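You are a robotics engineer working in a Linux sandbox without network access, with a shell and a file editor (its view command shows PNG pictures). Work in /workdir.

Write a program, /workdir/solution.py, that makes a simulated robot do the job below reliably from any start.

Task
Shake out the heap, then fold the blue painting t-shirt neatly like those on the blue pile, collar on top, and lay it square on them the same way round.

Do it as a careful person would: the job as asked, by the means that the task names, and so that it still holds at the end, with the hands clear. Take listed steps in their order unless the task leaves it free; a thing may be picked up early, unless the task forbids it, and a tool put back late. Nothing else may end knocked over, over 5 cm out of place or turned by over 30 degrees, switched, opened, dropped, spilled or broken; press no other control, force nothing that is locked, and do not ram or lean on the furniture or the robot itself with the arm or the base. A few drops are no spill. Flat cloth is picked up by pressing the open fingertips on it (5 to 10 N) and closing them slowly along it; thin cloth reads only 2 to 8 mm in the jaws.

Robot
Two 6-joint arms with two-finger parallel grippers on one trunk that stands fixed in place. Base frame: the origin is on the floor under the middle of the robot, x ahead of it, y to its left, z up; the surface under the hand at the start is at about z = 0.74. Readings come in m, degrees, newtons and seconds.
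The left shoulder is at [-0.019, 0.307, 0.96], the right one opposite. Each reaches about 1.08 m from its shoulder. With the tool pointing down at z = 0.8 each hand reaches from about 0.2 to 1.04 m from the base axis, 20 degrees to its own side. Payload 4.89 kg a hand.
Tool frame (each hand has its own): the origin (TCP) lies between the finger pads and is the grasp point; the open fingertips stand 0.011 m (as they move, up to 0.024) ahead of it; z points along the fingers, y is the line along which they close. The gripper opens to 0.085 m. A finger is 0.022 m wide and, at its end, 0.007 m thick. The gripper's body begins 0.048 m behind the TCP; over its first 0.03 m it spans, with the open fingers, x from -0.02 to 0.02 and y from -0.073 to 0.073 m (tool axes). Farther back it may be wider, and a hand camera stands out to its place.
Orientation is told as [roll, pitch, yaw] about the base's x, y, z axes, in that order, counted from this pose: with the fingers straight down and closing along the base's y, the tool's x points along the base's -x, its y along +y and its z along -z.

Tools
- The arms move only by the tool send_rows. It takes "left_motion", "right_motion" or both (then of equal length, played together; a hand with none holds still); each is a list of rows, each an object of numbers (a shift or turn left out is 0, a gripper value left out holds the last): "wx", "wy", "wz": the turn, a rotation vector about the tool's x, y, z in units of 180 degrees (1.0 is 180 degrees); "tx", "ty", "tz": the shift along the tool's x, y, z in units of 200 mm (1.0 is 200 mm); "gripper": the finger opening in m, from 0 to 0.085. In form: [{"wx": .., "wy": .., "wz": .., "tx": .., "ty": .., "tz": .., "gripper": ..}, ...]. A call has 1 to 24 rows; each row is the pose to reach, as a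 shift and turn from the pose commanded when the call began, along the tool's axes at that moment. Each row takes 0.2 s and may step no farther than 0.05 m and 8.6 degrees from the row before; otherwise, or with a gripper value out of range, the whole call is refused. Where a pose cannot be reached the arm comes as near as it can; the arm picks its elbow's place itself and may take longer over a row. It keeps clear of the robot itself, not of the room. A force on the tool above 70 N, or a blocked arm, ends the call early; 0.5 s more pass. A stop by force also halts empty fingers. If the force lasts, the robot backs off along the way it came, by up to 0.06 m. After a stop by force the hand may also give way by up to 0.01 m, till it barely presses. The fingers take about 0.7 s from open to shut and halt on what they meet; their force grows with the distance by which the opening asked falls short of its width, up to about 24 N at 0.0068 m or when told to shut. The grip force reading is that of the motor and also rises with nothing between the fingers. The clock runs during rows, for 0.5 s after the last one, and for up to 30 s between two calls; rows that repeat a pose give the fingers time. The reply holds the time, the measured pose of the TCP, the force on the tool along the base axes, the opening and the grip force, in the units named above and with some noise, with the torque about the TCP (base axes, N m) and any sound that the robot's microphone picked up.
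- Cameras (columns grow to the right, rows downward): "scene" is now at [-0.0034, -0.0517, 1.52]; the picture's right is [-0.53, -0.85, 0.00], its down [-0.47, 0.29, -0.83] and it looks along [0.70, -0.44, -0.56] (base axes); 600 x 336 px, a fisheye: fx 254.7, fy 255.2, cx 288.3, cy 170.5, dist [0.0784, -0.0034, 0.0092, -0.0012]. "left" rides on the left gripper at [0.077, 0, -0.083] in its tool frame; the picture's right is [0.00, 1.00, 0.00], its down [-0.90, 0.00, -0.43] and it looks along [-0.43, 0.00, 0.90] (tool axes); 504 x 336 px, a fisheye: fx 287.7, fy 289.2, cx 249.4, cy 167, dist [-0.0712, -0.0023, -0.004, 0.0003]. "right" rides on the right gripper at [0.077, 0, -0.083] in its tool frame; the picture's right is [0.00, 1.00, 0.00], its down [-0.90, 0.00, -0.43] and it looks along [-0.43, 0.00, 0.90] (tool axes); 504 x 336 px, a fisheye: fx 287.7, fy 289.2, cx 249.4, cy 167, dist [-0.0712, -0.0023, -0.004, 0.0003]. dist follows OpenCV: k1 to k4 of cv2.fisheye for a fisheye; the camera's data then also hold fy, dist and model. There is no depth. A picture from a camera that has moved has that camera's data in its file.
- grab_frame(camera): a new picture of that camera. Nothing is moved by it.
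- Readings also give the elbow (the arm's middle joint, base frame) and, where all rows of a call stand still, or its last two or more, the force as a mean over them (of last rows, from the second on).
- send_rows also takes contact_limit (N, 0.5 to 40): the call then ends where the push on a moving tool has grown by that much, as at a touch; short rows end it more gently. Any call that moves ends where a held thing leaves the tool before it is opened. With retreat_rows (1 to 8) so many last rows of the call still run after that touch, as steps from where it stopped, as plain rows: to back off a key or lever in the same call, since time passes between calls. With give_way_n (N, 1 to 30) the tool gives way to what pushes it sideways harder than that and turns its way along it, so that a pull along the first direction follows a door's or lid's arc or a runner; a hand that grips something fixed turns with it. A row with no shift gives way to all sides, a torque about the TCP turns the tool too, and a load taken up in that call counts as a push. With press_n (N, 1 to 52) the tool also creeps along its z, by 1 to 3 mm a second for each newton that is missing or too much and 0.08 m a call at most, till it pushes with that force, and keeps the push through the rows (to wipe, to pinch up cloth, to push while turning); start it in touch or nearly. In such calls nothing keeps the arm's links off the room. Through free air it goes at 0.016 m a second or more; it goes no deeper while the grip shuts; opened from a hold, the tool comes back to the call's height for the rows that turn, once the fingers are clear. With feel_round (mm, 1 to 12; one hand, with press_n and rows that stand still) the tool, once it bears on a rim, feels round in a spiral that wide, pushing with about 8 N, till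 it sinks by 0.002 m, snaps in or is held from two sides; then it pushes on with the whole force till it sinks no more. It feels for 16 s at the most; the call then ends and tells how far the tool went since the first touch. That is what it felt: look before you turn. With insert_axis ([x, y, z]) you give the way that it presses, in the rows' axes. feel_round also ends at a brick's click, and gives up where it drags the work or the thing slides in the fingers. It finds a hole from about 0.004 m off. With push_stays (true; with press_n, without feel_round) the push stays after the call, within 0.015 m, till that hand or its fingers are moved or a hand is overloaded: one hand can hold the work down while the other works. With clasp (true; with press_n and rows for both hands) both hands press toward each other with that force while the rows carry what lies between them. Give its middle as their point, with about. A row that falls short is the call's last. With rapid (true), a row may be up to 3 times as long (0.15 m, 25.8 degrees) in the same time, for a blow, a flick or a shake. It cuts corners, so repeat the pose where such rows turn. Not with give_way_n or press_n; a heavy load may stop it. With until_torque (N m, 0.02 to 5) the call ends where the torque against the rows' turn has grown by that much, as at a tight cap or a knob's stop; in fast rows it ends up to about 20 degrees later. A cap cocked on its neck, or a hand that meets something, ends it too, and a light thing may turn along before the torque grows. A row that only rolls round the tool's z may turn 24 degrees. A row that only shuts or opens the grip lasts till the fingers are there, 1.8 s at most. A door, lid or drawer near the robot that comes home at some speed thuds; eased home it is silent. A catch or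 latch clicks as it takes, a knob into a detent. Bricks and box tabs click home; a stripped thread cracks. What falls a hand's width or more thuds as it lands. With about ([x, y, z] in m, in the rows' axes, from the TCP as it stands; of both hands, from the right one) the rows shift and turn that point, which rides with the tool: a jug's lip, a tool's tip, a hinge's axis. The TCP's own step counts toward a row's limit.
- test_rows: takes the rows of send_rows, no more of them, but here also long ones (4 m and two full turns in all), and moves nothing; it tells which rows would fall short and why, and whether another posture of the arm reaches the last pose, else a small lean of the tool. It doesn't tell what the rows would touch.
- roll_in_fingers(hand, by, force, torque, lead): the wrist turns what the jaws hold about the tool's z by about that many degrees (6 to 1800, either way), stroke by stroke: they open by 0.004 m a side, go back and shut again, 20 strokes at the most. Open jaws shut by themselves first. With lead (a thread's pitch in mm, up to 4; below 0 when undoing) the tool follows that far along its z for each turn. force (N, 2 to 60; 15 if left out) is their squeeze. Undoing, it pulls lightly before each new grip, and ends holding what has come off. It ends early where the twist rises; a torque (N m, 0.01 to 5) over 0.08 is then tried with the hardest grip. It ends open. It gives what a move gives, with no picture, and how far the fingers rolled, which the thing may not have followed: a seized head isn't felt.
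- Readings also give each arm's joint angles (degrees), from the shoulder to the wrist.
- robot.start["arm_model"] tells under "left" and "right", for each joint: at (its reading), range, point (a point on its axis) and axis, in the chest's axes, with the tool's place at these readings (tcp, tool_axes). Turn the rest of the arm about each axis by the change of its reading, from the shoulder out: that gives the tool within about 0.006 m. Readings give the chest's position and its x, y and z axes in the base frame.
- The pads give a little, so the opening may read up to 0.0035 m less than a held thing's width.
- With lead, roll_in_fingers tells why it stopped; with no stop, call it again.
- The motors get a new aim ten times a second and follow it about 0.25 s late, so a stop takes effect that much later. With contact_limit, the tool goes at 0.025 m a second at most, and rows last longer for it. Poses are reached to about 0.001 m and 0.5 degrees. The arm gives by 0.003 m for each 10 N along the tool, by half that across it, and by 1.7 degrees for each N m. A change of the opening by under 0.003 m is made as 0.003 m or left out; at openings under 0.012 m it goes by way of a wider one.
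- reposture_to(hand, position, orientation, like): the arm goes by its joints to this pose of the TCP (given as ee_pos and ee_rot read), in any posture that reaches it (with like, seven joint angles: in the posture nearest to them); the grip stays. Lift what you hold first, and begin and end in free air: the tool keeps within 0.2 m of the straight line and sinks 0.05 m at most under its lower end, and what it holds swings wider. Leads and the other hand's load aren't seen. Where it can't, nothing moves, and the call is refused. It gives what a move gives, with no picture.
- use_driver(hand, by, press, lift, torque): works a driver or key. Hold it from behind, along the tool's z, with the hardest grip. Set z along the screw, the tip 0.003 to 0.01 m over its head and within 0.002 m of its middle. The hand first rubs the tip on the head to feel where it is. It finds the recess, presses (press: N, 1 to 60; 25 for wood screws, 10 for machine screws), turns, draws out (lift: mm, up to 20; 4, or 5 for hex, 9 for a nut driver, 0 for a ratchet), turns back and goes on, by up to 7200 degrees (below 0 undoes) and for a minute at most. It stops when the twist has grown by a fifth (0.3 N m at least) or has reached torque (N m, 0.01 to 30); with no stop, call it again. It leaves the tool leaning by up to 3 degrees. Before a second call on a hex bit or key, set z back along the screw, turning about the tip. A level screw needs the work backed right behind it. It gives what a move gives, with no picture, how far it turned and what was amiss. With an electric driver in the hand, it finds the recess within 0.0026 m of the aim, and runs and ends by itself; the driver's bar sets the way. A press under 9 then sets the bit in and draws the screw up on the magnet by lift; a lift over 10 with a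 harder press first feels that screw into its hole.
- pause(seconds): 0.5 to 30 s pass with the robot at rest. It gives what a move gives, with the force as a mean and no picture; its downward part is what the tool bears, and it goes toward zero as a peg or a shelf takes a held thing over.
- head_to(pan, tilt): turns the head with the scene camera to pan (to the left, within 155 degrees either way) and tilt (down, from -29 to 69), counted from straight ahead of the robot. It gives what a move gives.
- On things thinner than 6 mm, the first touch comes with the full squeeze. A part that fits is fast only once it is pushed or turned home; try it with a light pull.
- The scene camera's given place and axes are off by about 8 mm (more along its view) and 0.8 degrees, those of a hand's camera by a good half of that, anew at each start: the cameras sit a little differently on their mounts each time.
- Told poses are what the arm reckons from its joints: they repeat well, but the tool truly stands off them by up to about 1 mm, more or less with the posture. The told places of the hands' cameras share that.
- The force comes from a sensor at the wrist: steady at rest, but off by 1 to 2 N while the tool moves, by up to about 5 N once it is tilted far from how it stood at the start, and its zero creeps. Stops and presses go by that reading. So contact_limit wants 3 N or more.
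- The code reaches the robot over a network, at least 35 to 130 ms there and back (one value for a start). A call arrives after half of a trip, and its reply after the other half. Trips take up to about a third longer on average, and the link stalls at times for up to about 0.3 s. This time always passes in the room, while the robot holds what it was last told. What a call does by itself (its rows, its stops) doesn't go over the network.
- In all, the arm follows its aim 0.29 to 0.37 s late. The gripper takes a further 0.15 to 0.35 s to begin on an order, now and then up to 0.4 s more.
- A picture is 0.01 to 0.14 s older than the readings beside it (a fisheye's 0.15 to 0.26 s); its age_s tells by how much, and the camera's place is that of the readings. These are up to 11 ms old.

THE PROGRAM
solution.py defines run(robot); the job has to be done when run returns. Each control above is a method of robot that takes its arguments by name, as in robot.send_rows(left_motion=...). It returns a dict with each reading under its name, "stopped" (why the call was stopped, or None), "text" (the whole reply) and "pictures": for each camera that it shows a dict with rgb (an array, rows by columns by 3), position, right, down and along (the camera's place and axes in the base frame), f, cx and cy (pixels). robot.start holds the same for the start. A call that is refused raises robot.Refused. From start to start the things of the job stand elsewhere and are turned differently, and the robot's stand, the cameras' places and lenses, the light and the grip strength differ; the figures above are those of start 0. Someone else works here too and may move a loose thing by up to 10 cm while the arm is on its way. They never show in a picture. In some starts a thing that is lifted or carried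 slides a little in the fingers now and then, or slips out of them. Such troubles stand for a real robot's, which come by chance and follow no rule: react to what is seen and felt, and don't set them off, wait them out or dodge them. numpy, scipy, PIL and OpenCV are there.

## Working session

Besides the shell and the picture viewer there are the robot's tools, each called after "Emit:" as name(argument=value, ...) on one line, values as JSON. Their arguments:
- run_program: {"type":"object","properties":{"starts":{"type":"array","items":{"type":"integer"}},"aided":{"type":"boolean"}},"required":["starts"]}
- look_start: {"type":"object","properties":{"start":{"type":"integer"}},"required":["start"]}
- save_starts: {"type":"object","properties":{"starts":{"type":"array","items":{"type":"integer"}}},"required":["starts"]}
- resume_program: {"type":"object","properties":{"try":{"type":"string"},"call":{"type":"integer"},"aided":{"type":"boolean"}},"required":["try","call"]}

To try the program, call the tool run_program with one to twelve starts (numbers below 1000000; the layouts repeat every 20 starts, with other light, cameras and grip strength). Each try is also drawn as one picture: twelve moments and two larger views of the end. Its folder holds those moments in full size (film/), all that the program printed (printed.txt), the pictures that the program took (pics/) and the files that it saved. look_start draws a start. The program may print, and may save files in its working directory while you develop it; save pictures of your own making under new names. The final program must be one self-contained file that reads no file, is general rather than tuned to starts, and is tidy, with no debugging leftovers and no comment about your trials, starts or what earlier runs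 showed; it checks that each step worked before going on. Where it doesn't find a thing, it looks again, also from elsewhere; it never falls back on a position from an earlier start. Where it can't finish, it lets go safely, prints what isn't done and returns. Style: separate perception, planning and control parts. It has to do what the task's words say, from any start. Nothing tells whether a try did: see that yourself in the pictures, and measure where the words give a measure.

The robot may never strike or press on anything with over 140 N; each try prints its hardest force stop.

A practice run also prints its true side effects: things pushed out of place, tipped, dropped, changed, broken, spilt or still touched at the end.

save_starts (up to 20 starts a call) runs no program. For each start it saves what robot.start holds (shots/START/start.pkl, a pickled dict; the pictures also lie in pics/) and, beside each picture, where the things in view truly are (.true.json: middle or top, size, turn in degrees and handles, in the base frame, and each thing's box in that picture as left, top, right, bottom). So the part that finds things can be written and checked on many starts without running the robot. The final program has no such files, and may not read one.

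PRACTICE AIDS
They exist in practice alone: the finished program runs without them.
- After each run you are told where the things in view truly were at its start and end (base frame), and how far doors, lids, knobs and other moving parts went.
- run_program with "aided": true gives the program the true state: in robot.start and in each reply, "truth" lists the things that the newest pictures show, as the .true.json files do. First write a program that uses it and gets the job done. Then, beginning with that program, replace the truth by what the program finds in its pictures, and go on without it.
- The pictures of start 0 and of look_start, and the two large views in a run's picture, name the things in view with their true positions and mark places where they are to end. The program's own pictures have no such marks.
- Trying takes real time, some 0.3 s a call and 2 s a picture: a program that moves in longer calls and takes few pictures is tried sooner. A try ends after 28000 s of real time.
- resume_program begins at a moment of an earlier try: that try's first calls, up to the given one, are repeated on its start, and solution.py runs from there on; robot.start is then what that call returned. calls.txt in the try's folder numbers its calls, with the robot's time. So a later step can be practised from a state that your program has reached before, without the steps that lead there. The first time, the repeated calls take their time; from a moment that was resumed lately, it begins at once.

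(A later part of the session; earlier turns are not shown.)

View /workdir/view/s1.png

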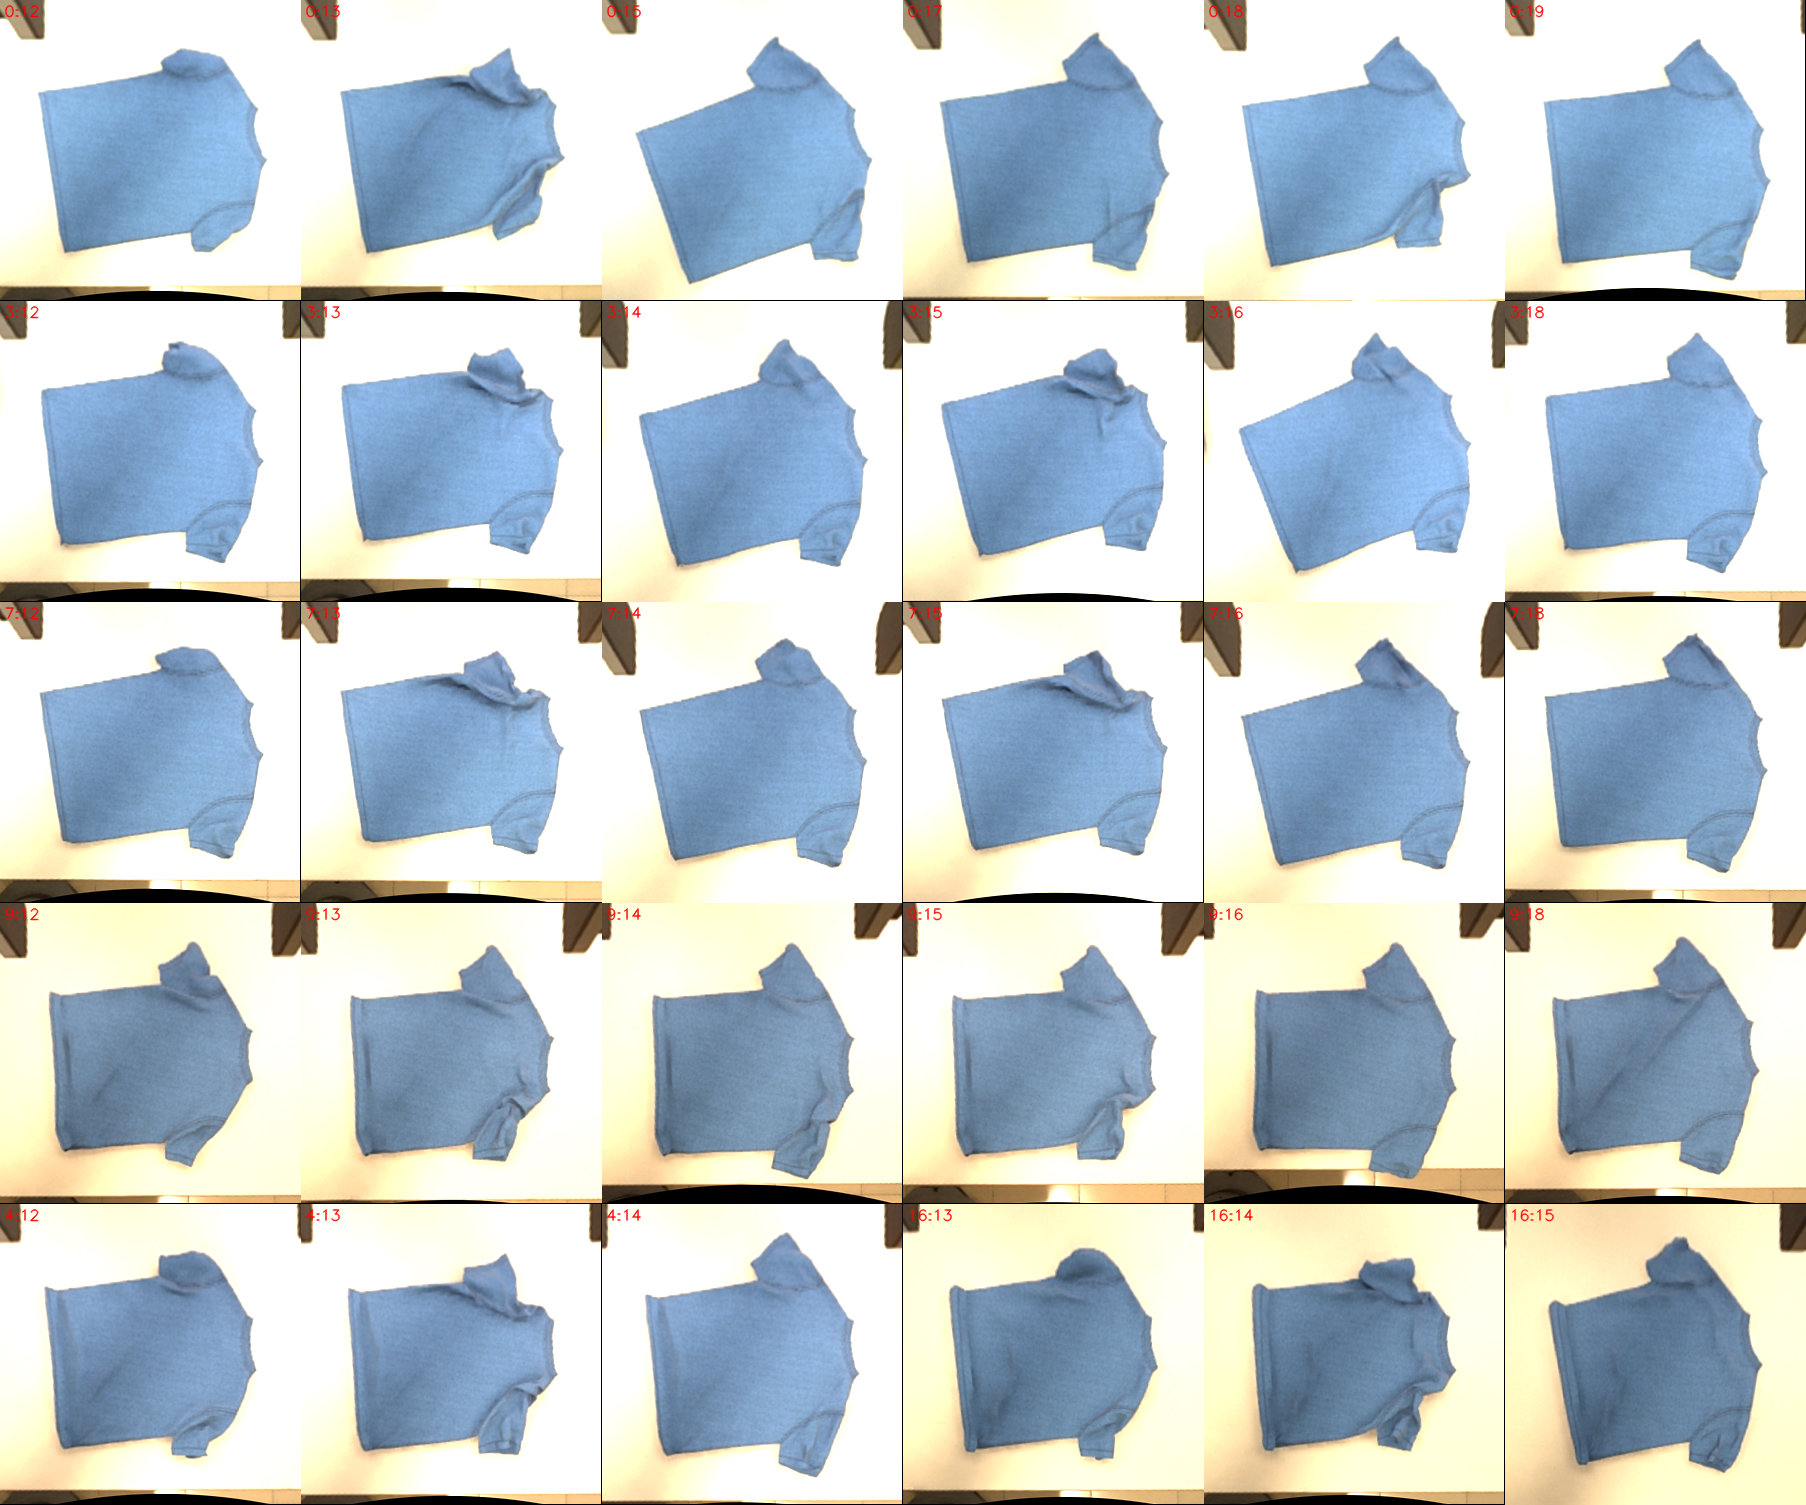

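View /workdir/view/s.png

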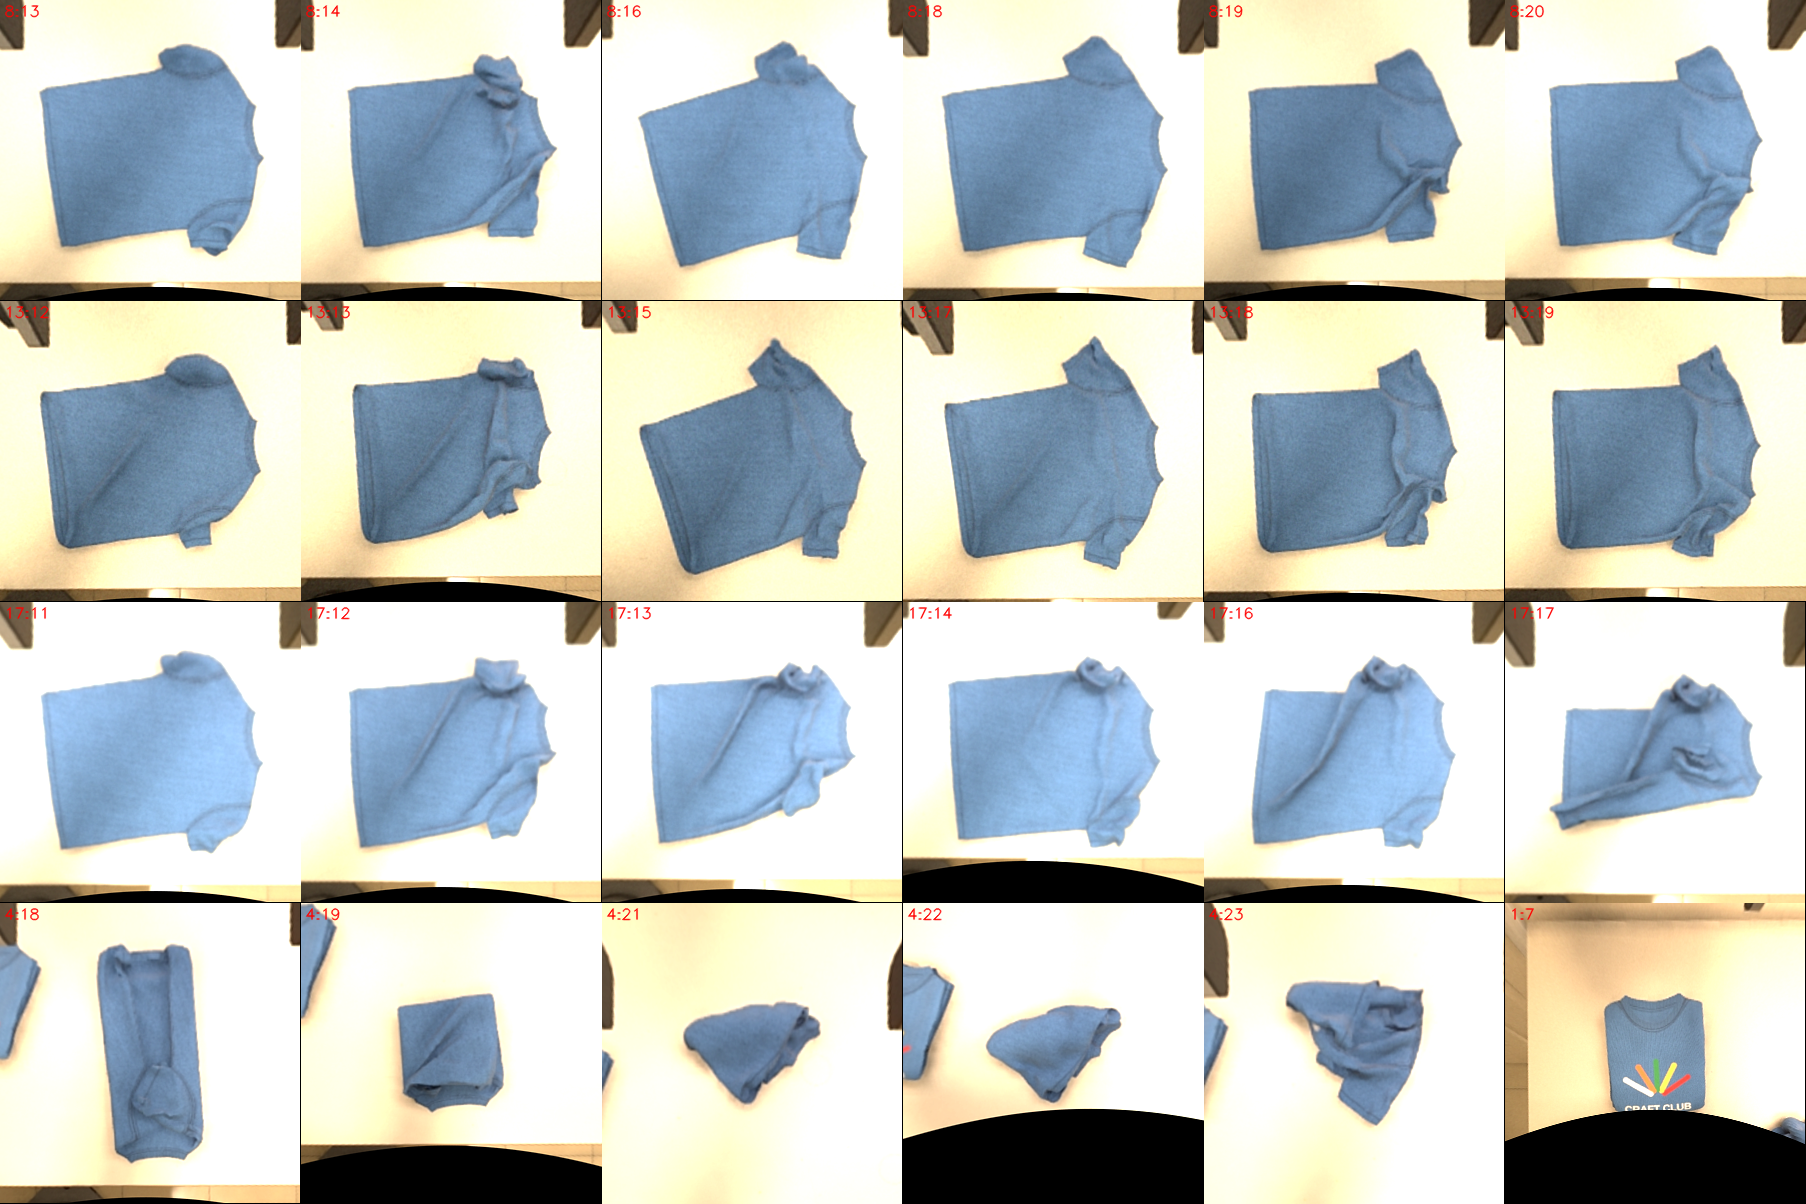

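```bash
cd /workdir && wc -l prog/*.py && cat prog/0_head.py prog/1_perception.py
```

```text
   78 prog/0_head.py
  315 prog/1_perception.py
  364 prog/2_planning.py
  225 prog/3_control.py
  201 prog/4_job.py
   50 prog/dev.py
    7 prog/variant.py
 1240 total
"""Shakes out a heaped t-shirt, folds it and lays it on the pile of its like.

Lengths are in metres and angles in degrees. Places on the table are (x, y) in
the base frame, and heights count from the table top.
"""
from dataclasses import dataclass

import cv2
import numpy as np
from scipy import ndimage, optimize
from scipy.spatial.transform import Rotation

TABLE_Z = 0.74
HANDS = ("left", "right")

# The cut of the shirt, lying flat.
BODY_WIDTH = 0.315
FULL_LENGTH = 0.43
PRINT_BAND = (0.19, 0.25)
COLLAR_POINT = 0.052
CUFF_OUT, CUFF_DOWN = 0.246, 0.105


class Setback(Exception):
    """A step did not come off; the scene has to be looked at afresh."""


class OutOfReach(Exception):
    """The hand that should pinch the cloth at a place does not get there."""

    def __init__(self, place):
        super().__init__("a corner of the shirt is out of reach")
        self.place = place


class Lost(Exception):
    """The job cannot be finished."""


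def unit(heading):
    return np.array([np.cos(np.radians(heading)), np.sin(np.radians(heading))])


def heading_of(vector):
    return float(np.degrees(np.arctan2(vector[1], vector[0])))


def wrap(angle, centre=0.0, period=360.0):
    return (angle - centre + period / 2) % period - period / 2 + centre


class Frame:
    """Axes on the table: v runs along the heading, u to the left of it."""

    def __init__(self, origin, heading):
        self.origin = np.asarray(origin, float)
        self.heading = float(heading)
        self.u, self.v = unit(heading + 90), unit(heading)

    def at(self, u, v):
        return self.origin + np.multiply.outer(u, self.u) + np.multiply.outer(v, self.v)

    def local(self, place):
        offset = np.asarray(place) - self.origin
        return offset @ self.u, offset @ self.v

    def grid(self, us, vs):
        """Places for a map with a row for each v and a column for each u."""
        return self.at(*np.meshgrid(us, vs))

    def mirror(self, place):
        u, v = self.local(place)
        return self.at(-u, v)

    def moved(self, u, v, turn=0.0):
        return Frame(self.at(u, v), self.heading + turn)


# ---------------------------------------------------------------- perception

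CELL = 0.002
CHART_X = np.arange(0.2, 1.04, CELL)
CHART_Y = np.arange(-1.0, 0.22, CELL)
CHART = Frame((0, 0), 0).grid(CHART_Y, CHART_X)
CLOTH_HEIGHT = 0.004


class Camera:
    """A hand camera's picture; mount corrects its told place and axes."""

    def __init__(self, picture, mount=np.zeros(6)):
        self.picture = picture
        axes = np.column_stack([picture[name] for name in ("right", "down", "along")])
        self.position = picture["position"] + axes @ mount[:3]
        self.axes = axes @ Rotation.from_rotvec(mount[3:]).as_matrix()

    def project(self, places, height):
        """Pixels of places at a height, and whether they are in plain view."""
        picture = self.picture
        level = np.broadcast_to(TABLE_Z + height, np.shape(places)[:-1])
        rays = (np.concatenate([places, level[..., None]], -1) - self.position) @ self.axes
        x, y, z = np.moveaxis(rays, -1, 0)
        radius = np.maximum(np.hypot(x, y), 1e-9)
        angle = np.arctan2(radius, z)
        scale = angle * np.polyval([*picture["dist"][::-1], 1], angle ** 2) / radius
        column = picture["f"] * x * scale + picture["cx"]
        row = picture["fy"] * y * scale + picture["cy"]
        rows, columns = picture["rgb"].shape[:2]
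        framed = (angle < 1.1) & (column > 1) & (column < columns - 2) & (row > 1) & (row < rows - 2)
        behind_fingers = (y > 0.13 * z) & (np.abs(x) > 0.3 * z)
        return np.stack([column, row], -1), framed & ~behind_fingers

    def colours(self, places, height):
        pixels, seen = self.project(places, height)
        rgb = cv2.remap(self.picture["rgb"], pixels.astype(np.float32), None, cv2.INTER_CUBIC)
        return rgb.astype(np.float32), seen


def is_blue(rgb):
    red, green, blue = np.moveaxis(cv2.GaussianBlur(rgb, (0, 0), 0.8), -1, 0)
    return (blue - red > 0.035 * (blue + red + 20)) & (blue - green > 0.005 * (blue + green + 20))


def disc(radius):
    size = 2 * round(radius / CELL) + 1
    return cv2.getStructuringElement(cv2.MORPH_ELLIPSE, (size, size))


def chart_cells(places):
    return ((places[..., ::-1] - [CHART_Y[0], CHART_X[0]]) / CELL).astype(np.float32)


class Patch:
    """A connected piece of blue cloth, as a map of the table."""

    def __init__(self, camera, mask, blue, seen):
        self.camera, self.mask = camera, mask
        self.printed = ndimage.binary_erosion(mask, iterations=2) & ~blue
        self.area = mask.sum() * CELL ** 2
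        self.centre = CHART[mask].mean(0)
        self.whole = not (ndimage.binary_dilation(mask, iterations=3) & ~seen).any()
        contours, _ = cv2.findContours(mask.astype(np.uint8), cv2.RETR_EXTERNAL, cv2.CHAIN_APPROX_NONE)
        cells = max(contours, key=len)[:, 0]
        self.outline = CHART[cells[:, 1], cells[:, 0]]

    def covers(self, places):
        return cv2.remap(self.mask.astype(np.float32), chart_cells(places), None, cv2.INTER_LINEAR) > 0.5


def find_patches(camera, height=CLOTH_HEIGHT, ignore=None):
    """The sizeable pieces of blue cloth in a picture, largest first."""
    rgb, seen = camera.colours(CHART, height)
    blue = is_blue(rgb) & seen
    if ignore is not None:
        blue &= ~ignore
    mask = cv2.morphologyEx(blue.astype(np.uint8), cv2.MORPH_CLOSE, disc(0.006))
    mask = ndimage.binary_fill_holes(mask).astype(np.uint8)
    labels, _ = ndimage.label(cv2.morphologyEx(mask, cv2.MORPH_OPEN, disc(0.004)))
    areas = np.bincount(labels.ravel())[1:] * CELL ** 2
    return [Patch(camera, labels == k + 1, blue, seen) for k in np.argsort(-areas) if areas[k] > 0.008]


def calibrate(pictures, mark, felt_height):
    """The camera's mount, from views of a print whose height has been felt."""
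    search = np.arange(-0.09, 0.09, 0.001)
    grid = Frame(mark, 0).grid(search, search)
    mount, height = np.zeros(6), felt_height
    spots = [(90 + across, 90 + along) for across, along in ((-35, -10), (35, -10), (0, 20))]
    for _ in range(2):
        cameras = [Camera(picture, mount) for picture in pictures]
        maps = [cv2.GaussianBlur(camera.colours(grid, height)[0], (0, 0), 1.5) for camera in cameras]
        sightings = []
        for spot, (column, row) in enumerate(spots):
            pattern = maps[0][row - 22:row + 23, column - 22:column + 23]
            for picture, camera, chart in zip(pictures, cameras, maps):
                score = cv2.matchTemplate(chart, pattern, cv2.TM_CCOEFF_NORMED)
                if score.max() > 0.8:
                    top, left = peak(score) + 22
                    place = mark + search[0] + 0.001 * np.array([top, left])
                    sightings.append((picture, spot, camera.project(place, height)[0]))
        if len(sightings) < 2 * len(pictures):
            return None

        def misses(guess):
            errors = [Camera(picture, guess[:6]).project(guess[7 + 2 * spot:9 + 2 * spot], guess[6])[0] - pixel
                      for picture, spot, pixel in sightings]
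            priors = (guess[:7] - [0, 0, 0, 0, 0, 0, felt_height]) / ([0.004] * 3 + [0.007] * 3 + [0.0015])
            return np.concatenate([np.ravel(errors) / 0.6, priors])

        start = np.concatenate([mount, [height], *(grid[row, column] for column, row in spots)])
        fit = optimize.least_squares(misses, start, loss="soft_l1", x_scale=0.01)
        mount, height = fit.x[:6], fit.x[6]
    return mount if np.median(np.abs(fit.fun[:-7])) < 2 else None


def peak(score):
    """Row and column of a map's highest point, to a fraction of a cell."""
    row, column = np.unravel_index(np.argmax(score), score.shape)
    padded = np.pad(score, 1, mode="edge")[row:row + 3, column:column + 3]
    shifts = [(line[2] - line[0]) / (2 * (2 * line[1] - line[0] - line[2]) + 1e-9)
              for line in (padded[:, 1], padded[1])]
    return np.array([row, column]) + shifts


@dataclass
class Folded:
    """A folded shirt or a pile of them; its frame heads from the middle to the collar."""
    frame: Frame
    width: float
    length: float
    height: float
    fill: float

    def corners(self, margin=0.0):
        u, v = self.width / 2 + margin, self.length / 2 + margin
        return self.frame.at(np.array([u, u, -u, -u]), np.array([v, -v, -v, v]))

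    def silhouette(self, camera):
        """The part of the table's map that it takes up or hides."""
        foot = self.corners(0.012)
        above = camera.position[2] - TABLE_Z
        top = camera.position[:2] + (foot - camera.position[:2]) * above / (above - self.height)
        hull = cv2.convexHull(chart_cells(np.vstack([foot, top])).round().astype(np.int32))
        return cv2.fillConvexPoly(np.zeros(CHART.shape[:2], np.uint8), hull, 1) > 0


def measure_folded(patch, heading, height):
    """The rectangle of a folded shirt whose collar lies roughly toward a heading."""
    centre, _, angle = cv2.minAreaRect(patch.outline.astype(np.float32))
    frame = Frame(centre, wrap(angle, heading, 90))
    for _ in range(2):
        edges = Edges(patch, frame)
        frame = frame.moved(*edges.midline(-0.08, 0.05))
    edges = Edges(patch, frame)
    left, right = edges.sides(-0.08, 0.05)
    near, far = np.nanpercentile(edges.near, 25), np.nanpercentile(edges.far, 92)
    width, length = left - right, far - near
    return Folded(frame.moved(0, (near + far) / 2), width, length, height, patch.area / (width * length))


class Edges:
    """How far a patch reaches in a frame: left and right at each v, near and far at each u."""

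    def __init__(self, patch, frame):
        self.us, self.vs = np.arange(-0.3, 0.3, CELL), np.arange(-0.2, 0.55, CELL)
        mask = patch.covers(frame.grid(self.us, self.vs))
        self.right, self.left = self.ends(mask, self.us)
        self.near, self.far = self.ends(mask.T, self.vs)

    @staticmethod
    def ends(mask, places):
        low, high = places[mask.argmax(1)], places[::-1][mask[:, ::-1].argmax(1)]
        return np.where(mask.any(1), [low - CELL / 2, high + CELL / 2], np.nan)

    def line(self, side, start, end):
        """Offset at v = 0 and slope of one side between two values of v."""
        use = (self.vs > start) & (self.vs < end) & np.isfinite(side)
        if use.sum() < 10:
            raise Setback("the cloth has no edge where one should be")
        vs, us = self.vs[use], side[use]
        half = len(vs) // 2
        slope = np.median((us[half:2 * half] - us[:half]) / (vs[half:2 * half] - vs[:half]))
        return np.median(us - slope * vs), slope

    def midline(self, start, end):
        """The shift and turn that put the frame midway between the sides."""
        offset, slope = np.mean([self.line(side, start, end) for side in (self.left, self.right)], 0)
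        return offset, 0.0, np.degrees(np.arctan(slope))

    def sides(self, start, end):
        use = (self.vs > start) & (self.vs < end)
        return np.nanmedian(self.left[use]), np.nanmedian(self.right[use])

    def middle(self, end, half_width):
        return np.nanmedian(end[np.abs(self.us) < half_width])

    def top_at(self, u):
        return np.interp(u, self.us, np.nan_to_num(self.far, nan=self.vs[0]))

    def neck(self):
        """The (u, v) between the two points of the collar, which stand out from the far edge."""
        middles, around = np.arange(-0.06, 0.06, 0.001), np.linspace(-0.008, 0.008, 9)
        points = np.mean([self.top_at(middles[:, None] + side * COLLAR_POINT + around) for side in (1, -1)], 0)
        best = points.mean(1).argmax()
        return np.array([middles[best], points[best].max()])


def find_hem(patch, width, headings):
    """Frame at the middle of a straight hem of that width with straight sides, and how well it fits."""
    cell, band = 0.004, 0.016
    us = np.arange(-round((width / 2 + band) / cell), round((width / 2 + band) / cell) + 1) * cell
    vs = np.arange(-band, 0.18, cell)
    depth = np.minimum(width / 2 - np.abs(us)[None], vs[:, None])
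    pattern = (np.sign(depth) * (np.abs(depth) > 0.006) * (depth < band + 0.001)).astype(np.float32)
    pattern /= np.abs(pattern).sum()
    span = np.arange(-0.36, 0.36, cell)
    best, best_frame = -1.0, None
    for heading in headings:
        frame = Frame(patch.centre, heading)
        cloth = patch.covers(frame.grid(span, span)).astype(np.float32) * 2 - 1
        score = cv2.matchTemplate(cloth, pattern, cv2.TM_CCORR)
        if score.max() > best:
            row, column = np.unravel_index(np.argmax(score), score.shape)
            best, best_frame = score.max(), frame.moved(span[column] - us[0], span[row] - vs[0])
    return best_frame, best


class Laid:
    """A shirt lying with its hem straight; its frame heads from the middle of the hem to the collar."""

    def __init__(self, patch, frame, fit):
        self.fit = fit
        for _ in range(2):
            frame = frame.moved(*Edges(patch, frame).midline(0.03, 0.2))
        edges = Edges(patch, frame)
        self.patch, self.frame = patch, frame.moved(0, edges.middle(edges.near, 0.07))
        self.edges = edges = Edges(patch, self.frame)
        self.width = np.subtract(*edges.sides(0.03, 0.2))
        self.length = edges.top_at(np.linspace(-0.09, 0.09, 91)).max()
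        u, v = self.frame.local(CHART[patch.printed])
        self.face_up = np.sum((np.abs(u) < 0.09) & (v > PRINT_BAND[0]) & (v < PRINT_BAND[1])) > 30
        self.u, self.v = self.frame.local(patch.outline)
        self.neck = edges.neck()
        self.lies_open = self.length > FULL_LENGTH - 0.05 and all(self.shoulder_sag(side, 0.09) < 0.03 for side in (1, -1))

    def lies_at(self, frame):
        return (np.linalg.norm(self.frame.origin - frame.origin) < 0.035
                and abs(wrap(self.frame.heading - frame.heading)) < 9)

    def hem_at(self, u):
        return np.interp(u, self.edges.us, self.edges.near)

    def extreme(self, score, allowed):
        """The (u, v) of the outline where a score is highest."""
        if not allowed.any():
            raise Setback("a part of the shirt is not where it should be")
        score = np.where(allowed, score, -np.inf)
        top = score > score.max() - 0.003
        return np.array([self.u[top].mean(), self.v[top].mean()])

    def hem_corner(self, side):
        return self.extreme(side * self.u - self.v, self.v < 0.1)

    def sleeve_tip(self, side):
        return self.extreme(side * self.u + 0.3 * self.v, self.v > 0.2)

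    def shoulder_sag(self, side, out):
        """How far the top edge, that far out from the neck, falls short of that of a flat shirt."""
        drop = np.interp(out, [COLLAR_POINT, 0.15, CUFF_OUT], [0.0, 0.043, CUFF_DOWN - 0.005])
        return self.neck[1] - drop - self.edges.top_at(self.neck[0] + side * out)

    def sleeve_is_flat(self, side):
        return (side * (self.sleeve_tip(side)[0] - self.neck[0]) > CUFF_OUT - 0.018
                and np.abs(self.shoulder_sag(side, np.linspace(0.09, 0.21, 9))).max() < 0.018)


def find_laid(patch, width, headings=range(0, 360, 3)):
    frame, fit = find_hem(patch, width, headings)
    shirt = Laid(patch, frame, fit) if fit > 0.8 else None
    return shirt if shirt is not None and abs(shirt.width - width) < 0.03 else None


class Draped:
    """The upper half of a strip that hangs off the pile; its frame lies between the collar's points."""

    def __init__(self, patch, pile):
        frame = pile.frame.moved(0, -pile.length / 2, 180)
        for _ in range(2):
            end = np.nanmax(Edges(patch, frame).far)
            frame = frame.moved(0, end)
            frame = frame.moved(*Edges(patch, frame).midline(-0.15, -0.05))
        self.frame = frame
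        self.sides = Edges(patch, frame).sides(-0.06, -0.04)
        self.offset = pile.frame.local(frame.origin)


def follow_print(before, folded, after, near, height):
    """Where a folded shirt seen in one picture lies in a later one, judged by its print."""
    us, vs = np.arange(-0.07, 0.071, CELL), np.arange(-0.085, 0.001, CELL)
    pattern = before.colours(folded.frame.grid(us, vs), folded.height)[0]
    reach = 0.06
    span_u = np.arange(us[0] - reach, us[-1] + reach, CELL)
    span_v = np.arange(vs[0] - reach, vs[-1] + reach, CELL)
    best, best_frame = -1.0, None
    for turn in range(-20, 21, 2):
        turned = near.moved(0, 0, turn)
        score = cv2.matchTemplate(after.colours(turned.grid(span_u, span_v), height)[0], pattern, cv2.TM_CCOEFF_NORMED)
        if score.max() > best:
            row, column = peak(score) * CELL - reach
            best, best_frame = score.max(), turned.moved(column, row)
    return best_frame if best > 0.5 else None
```

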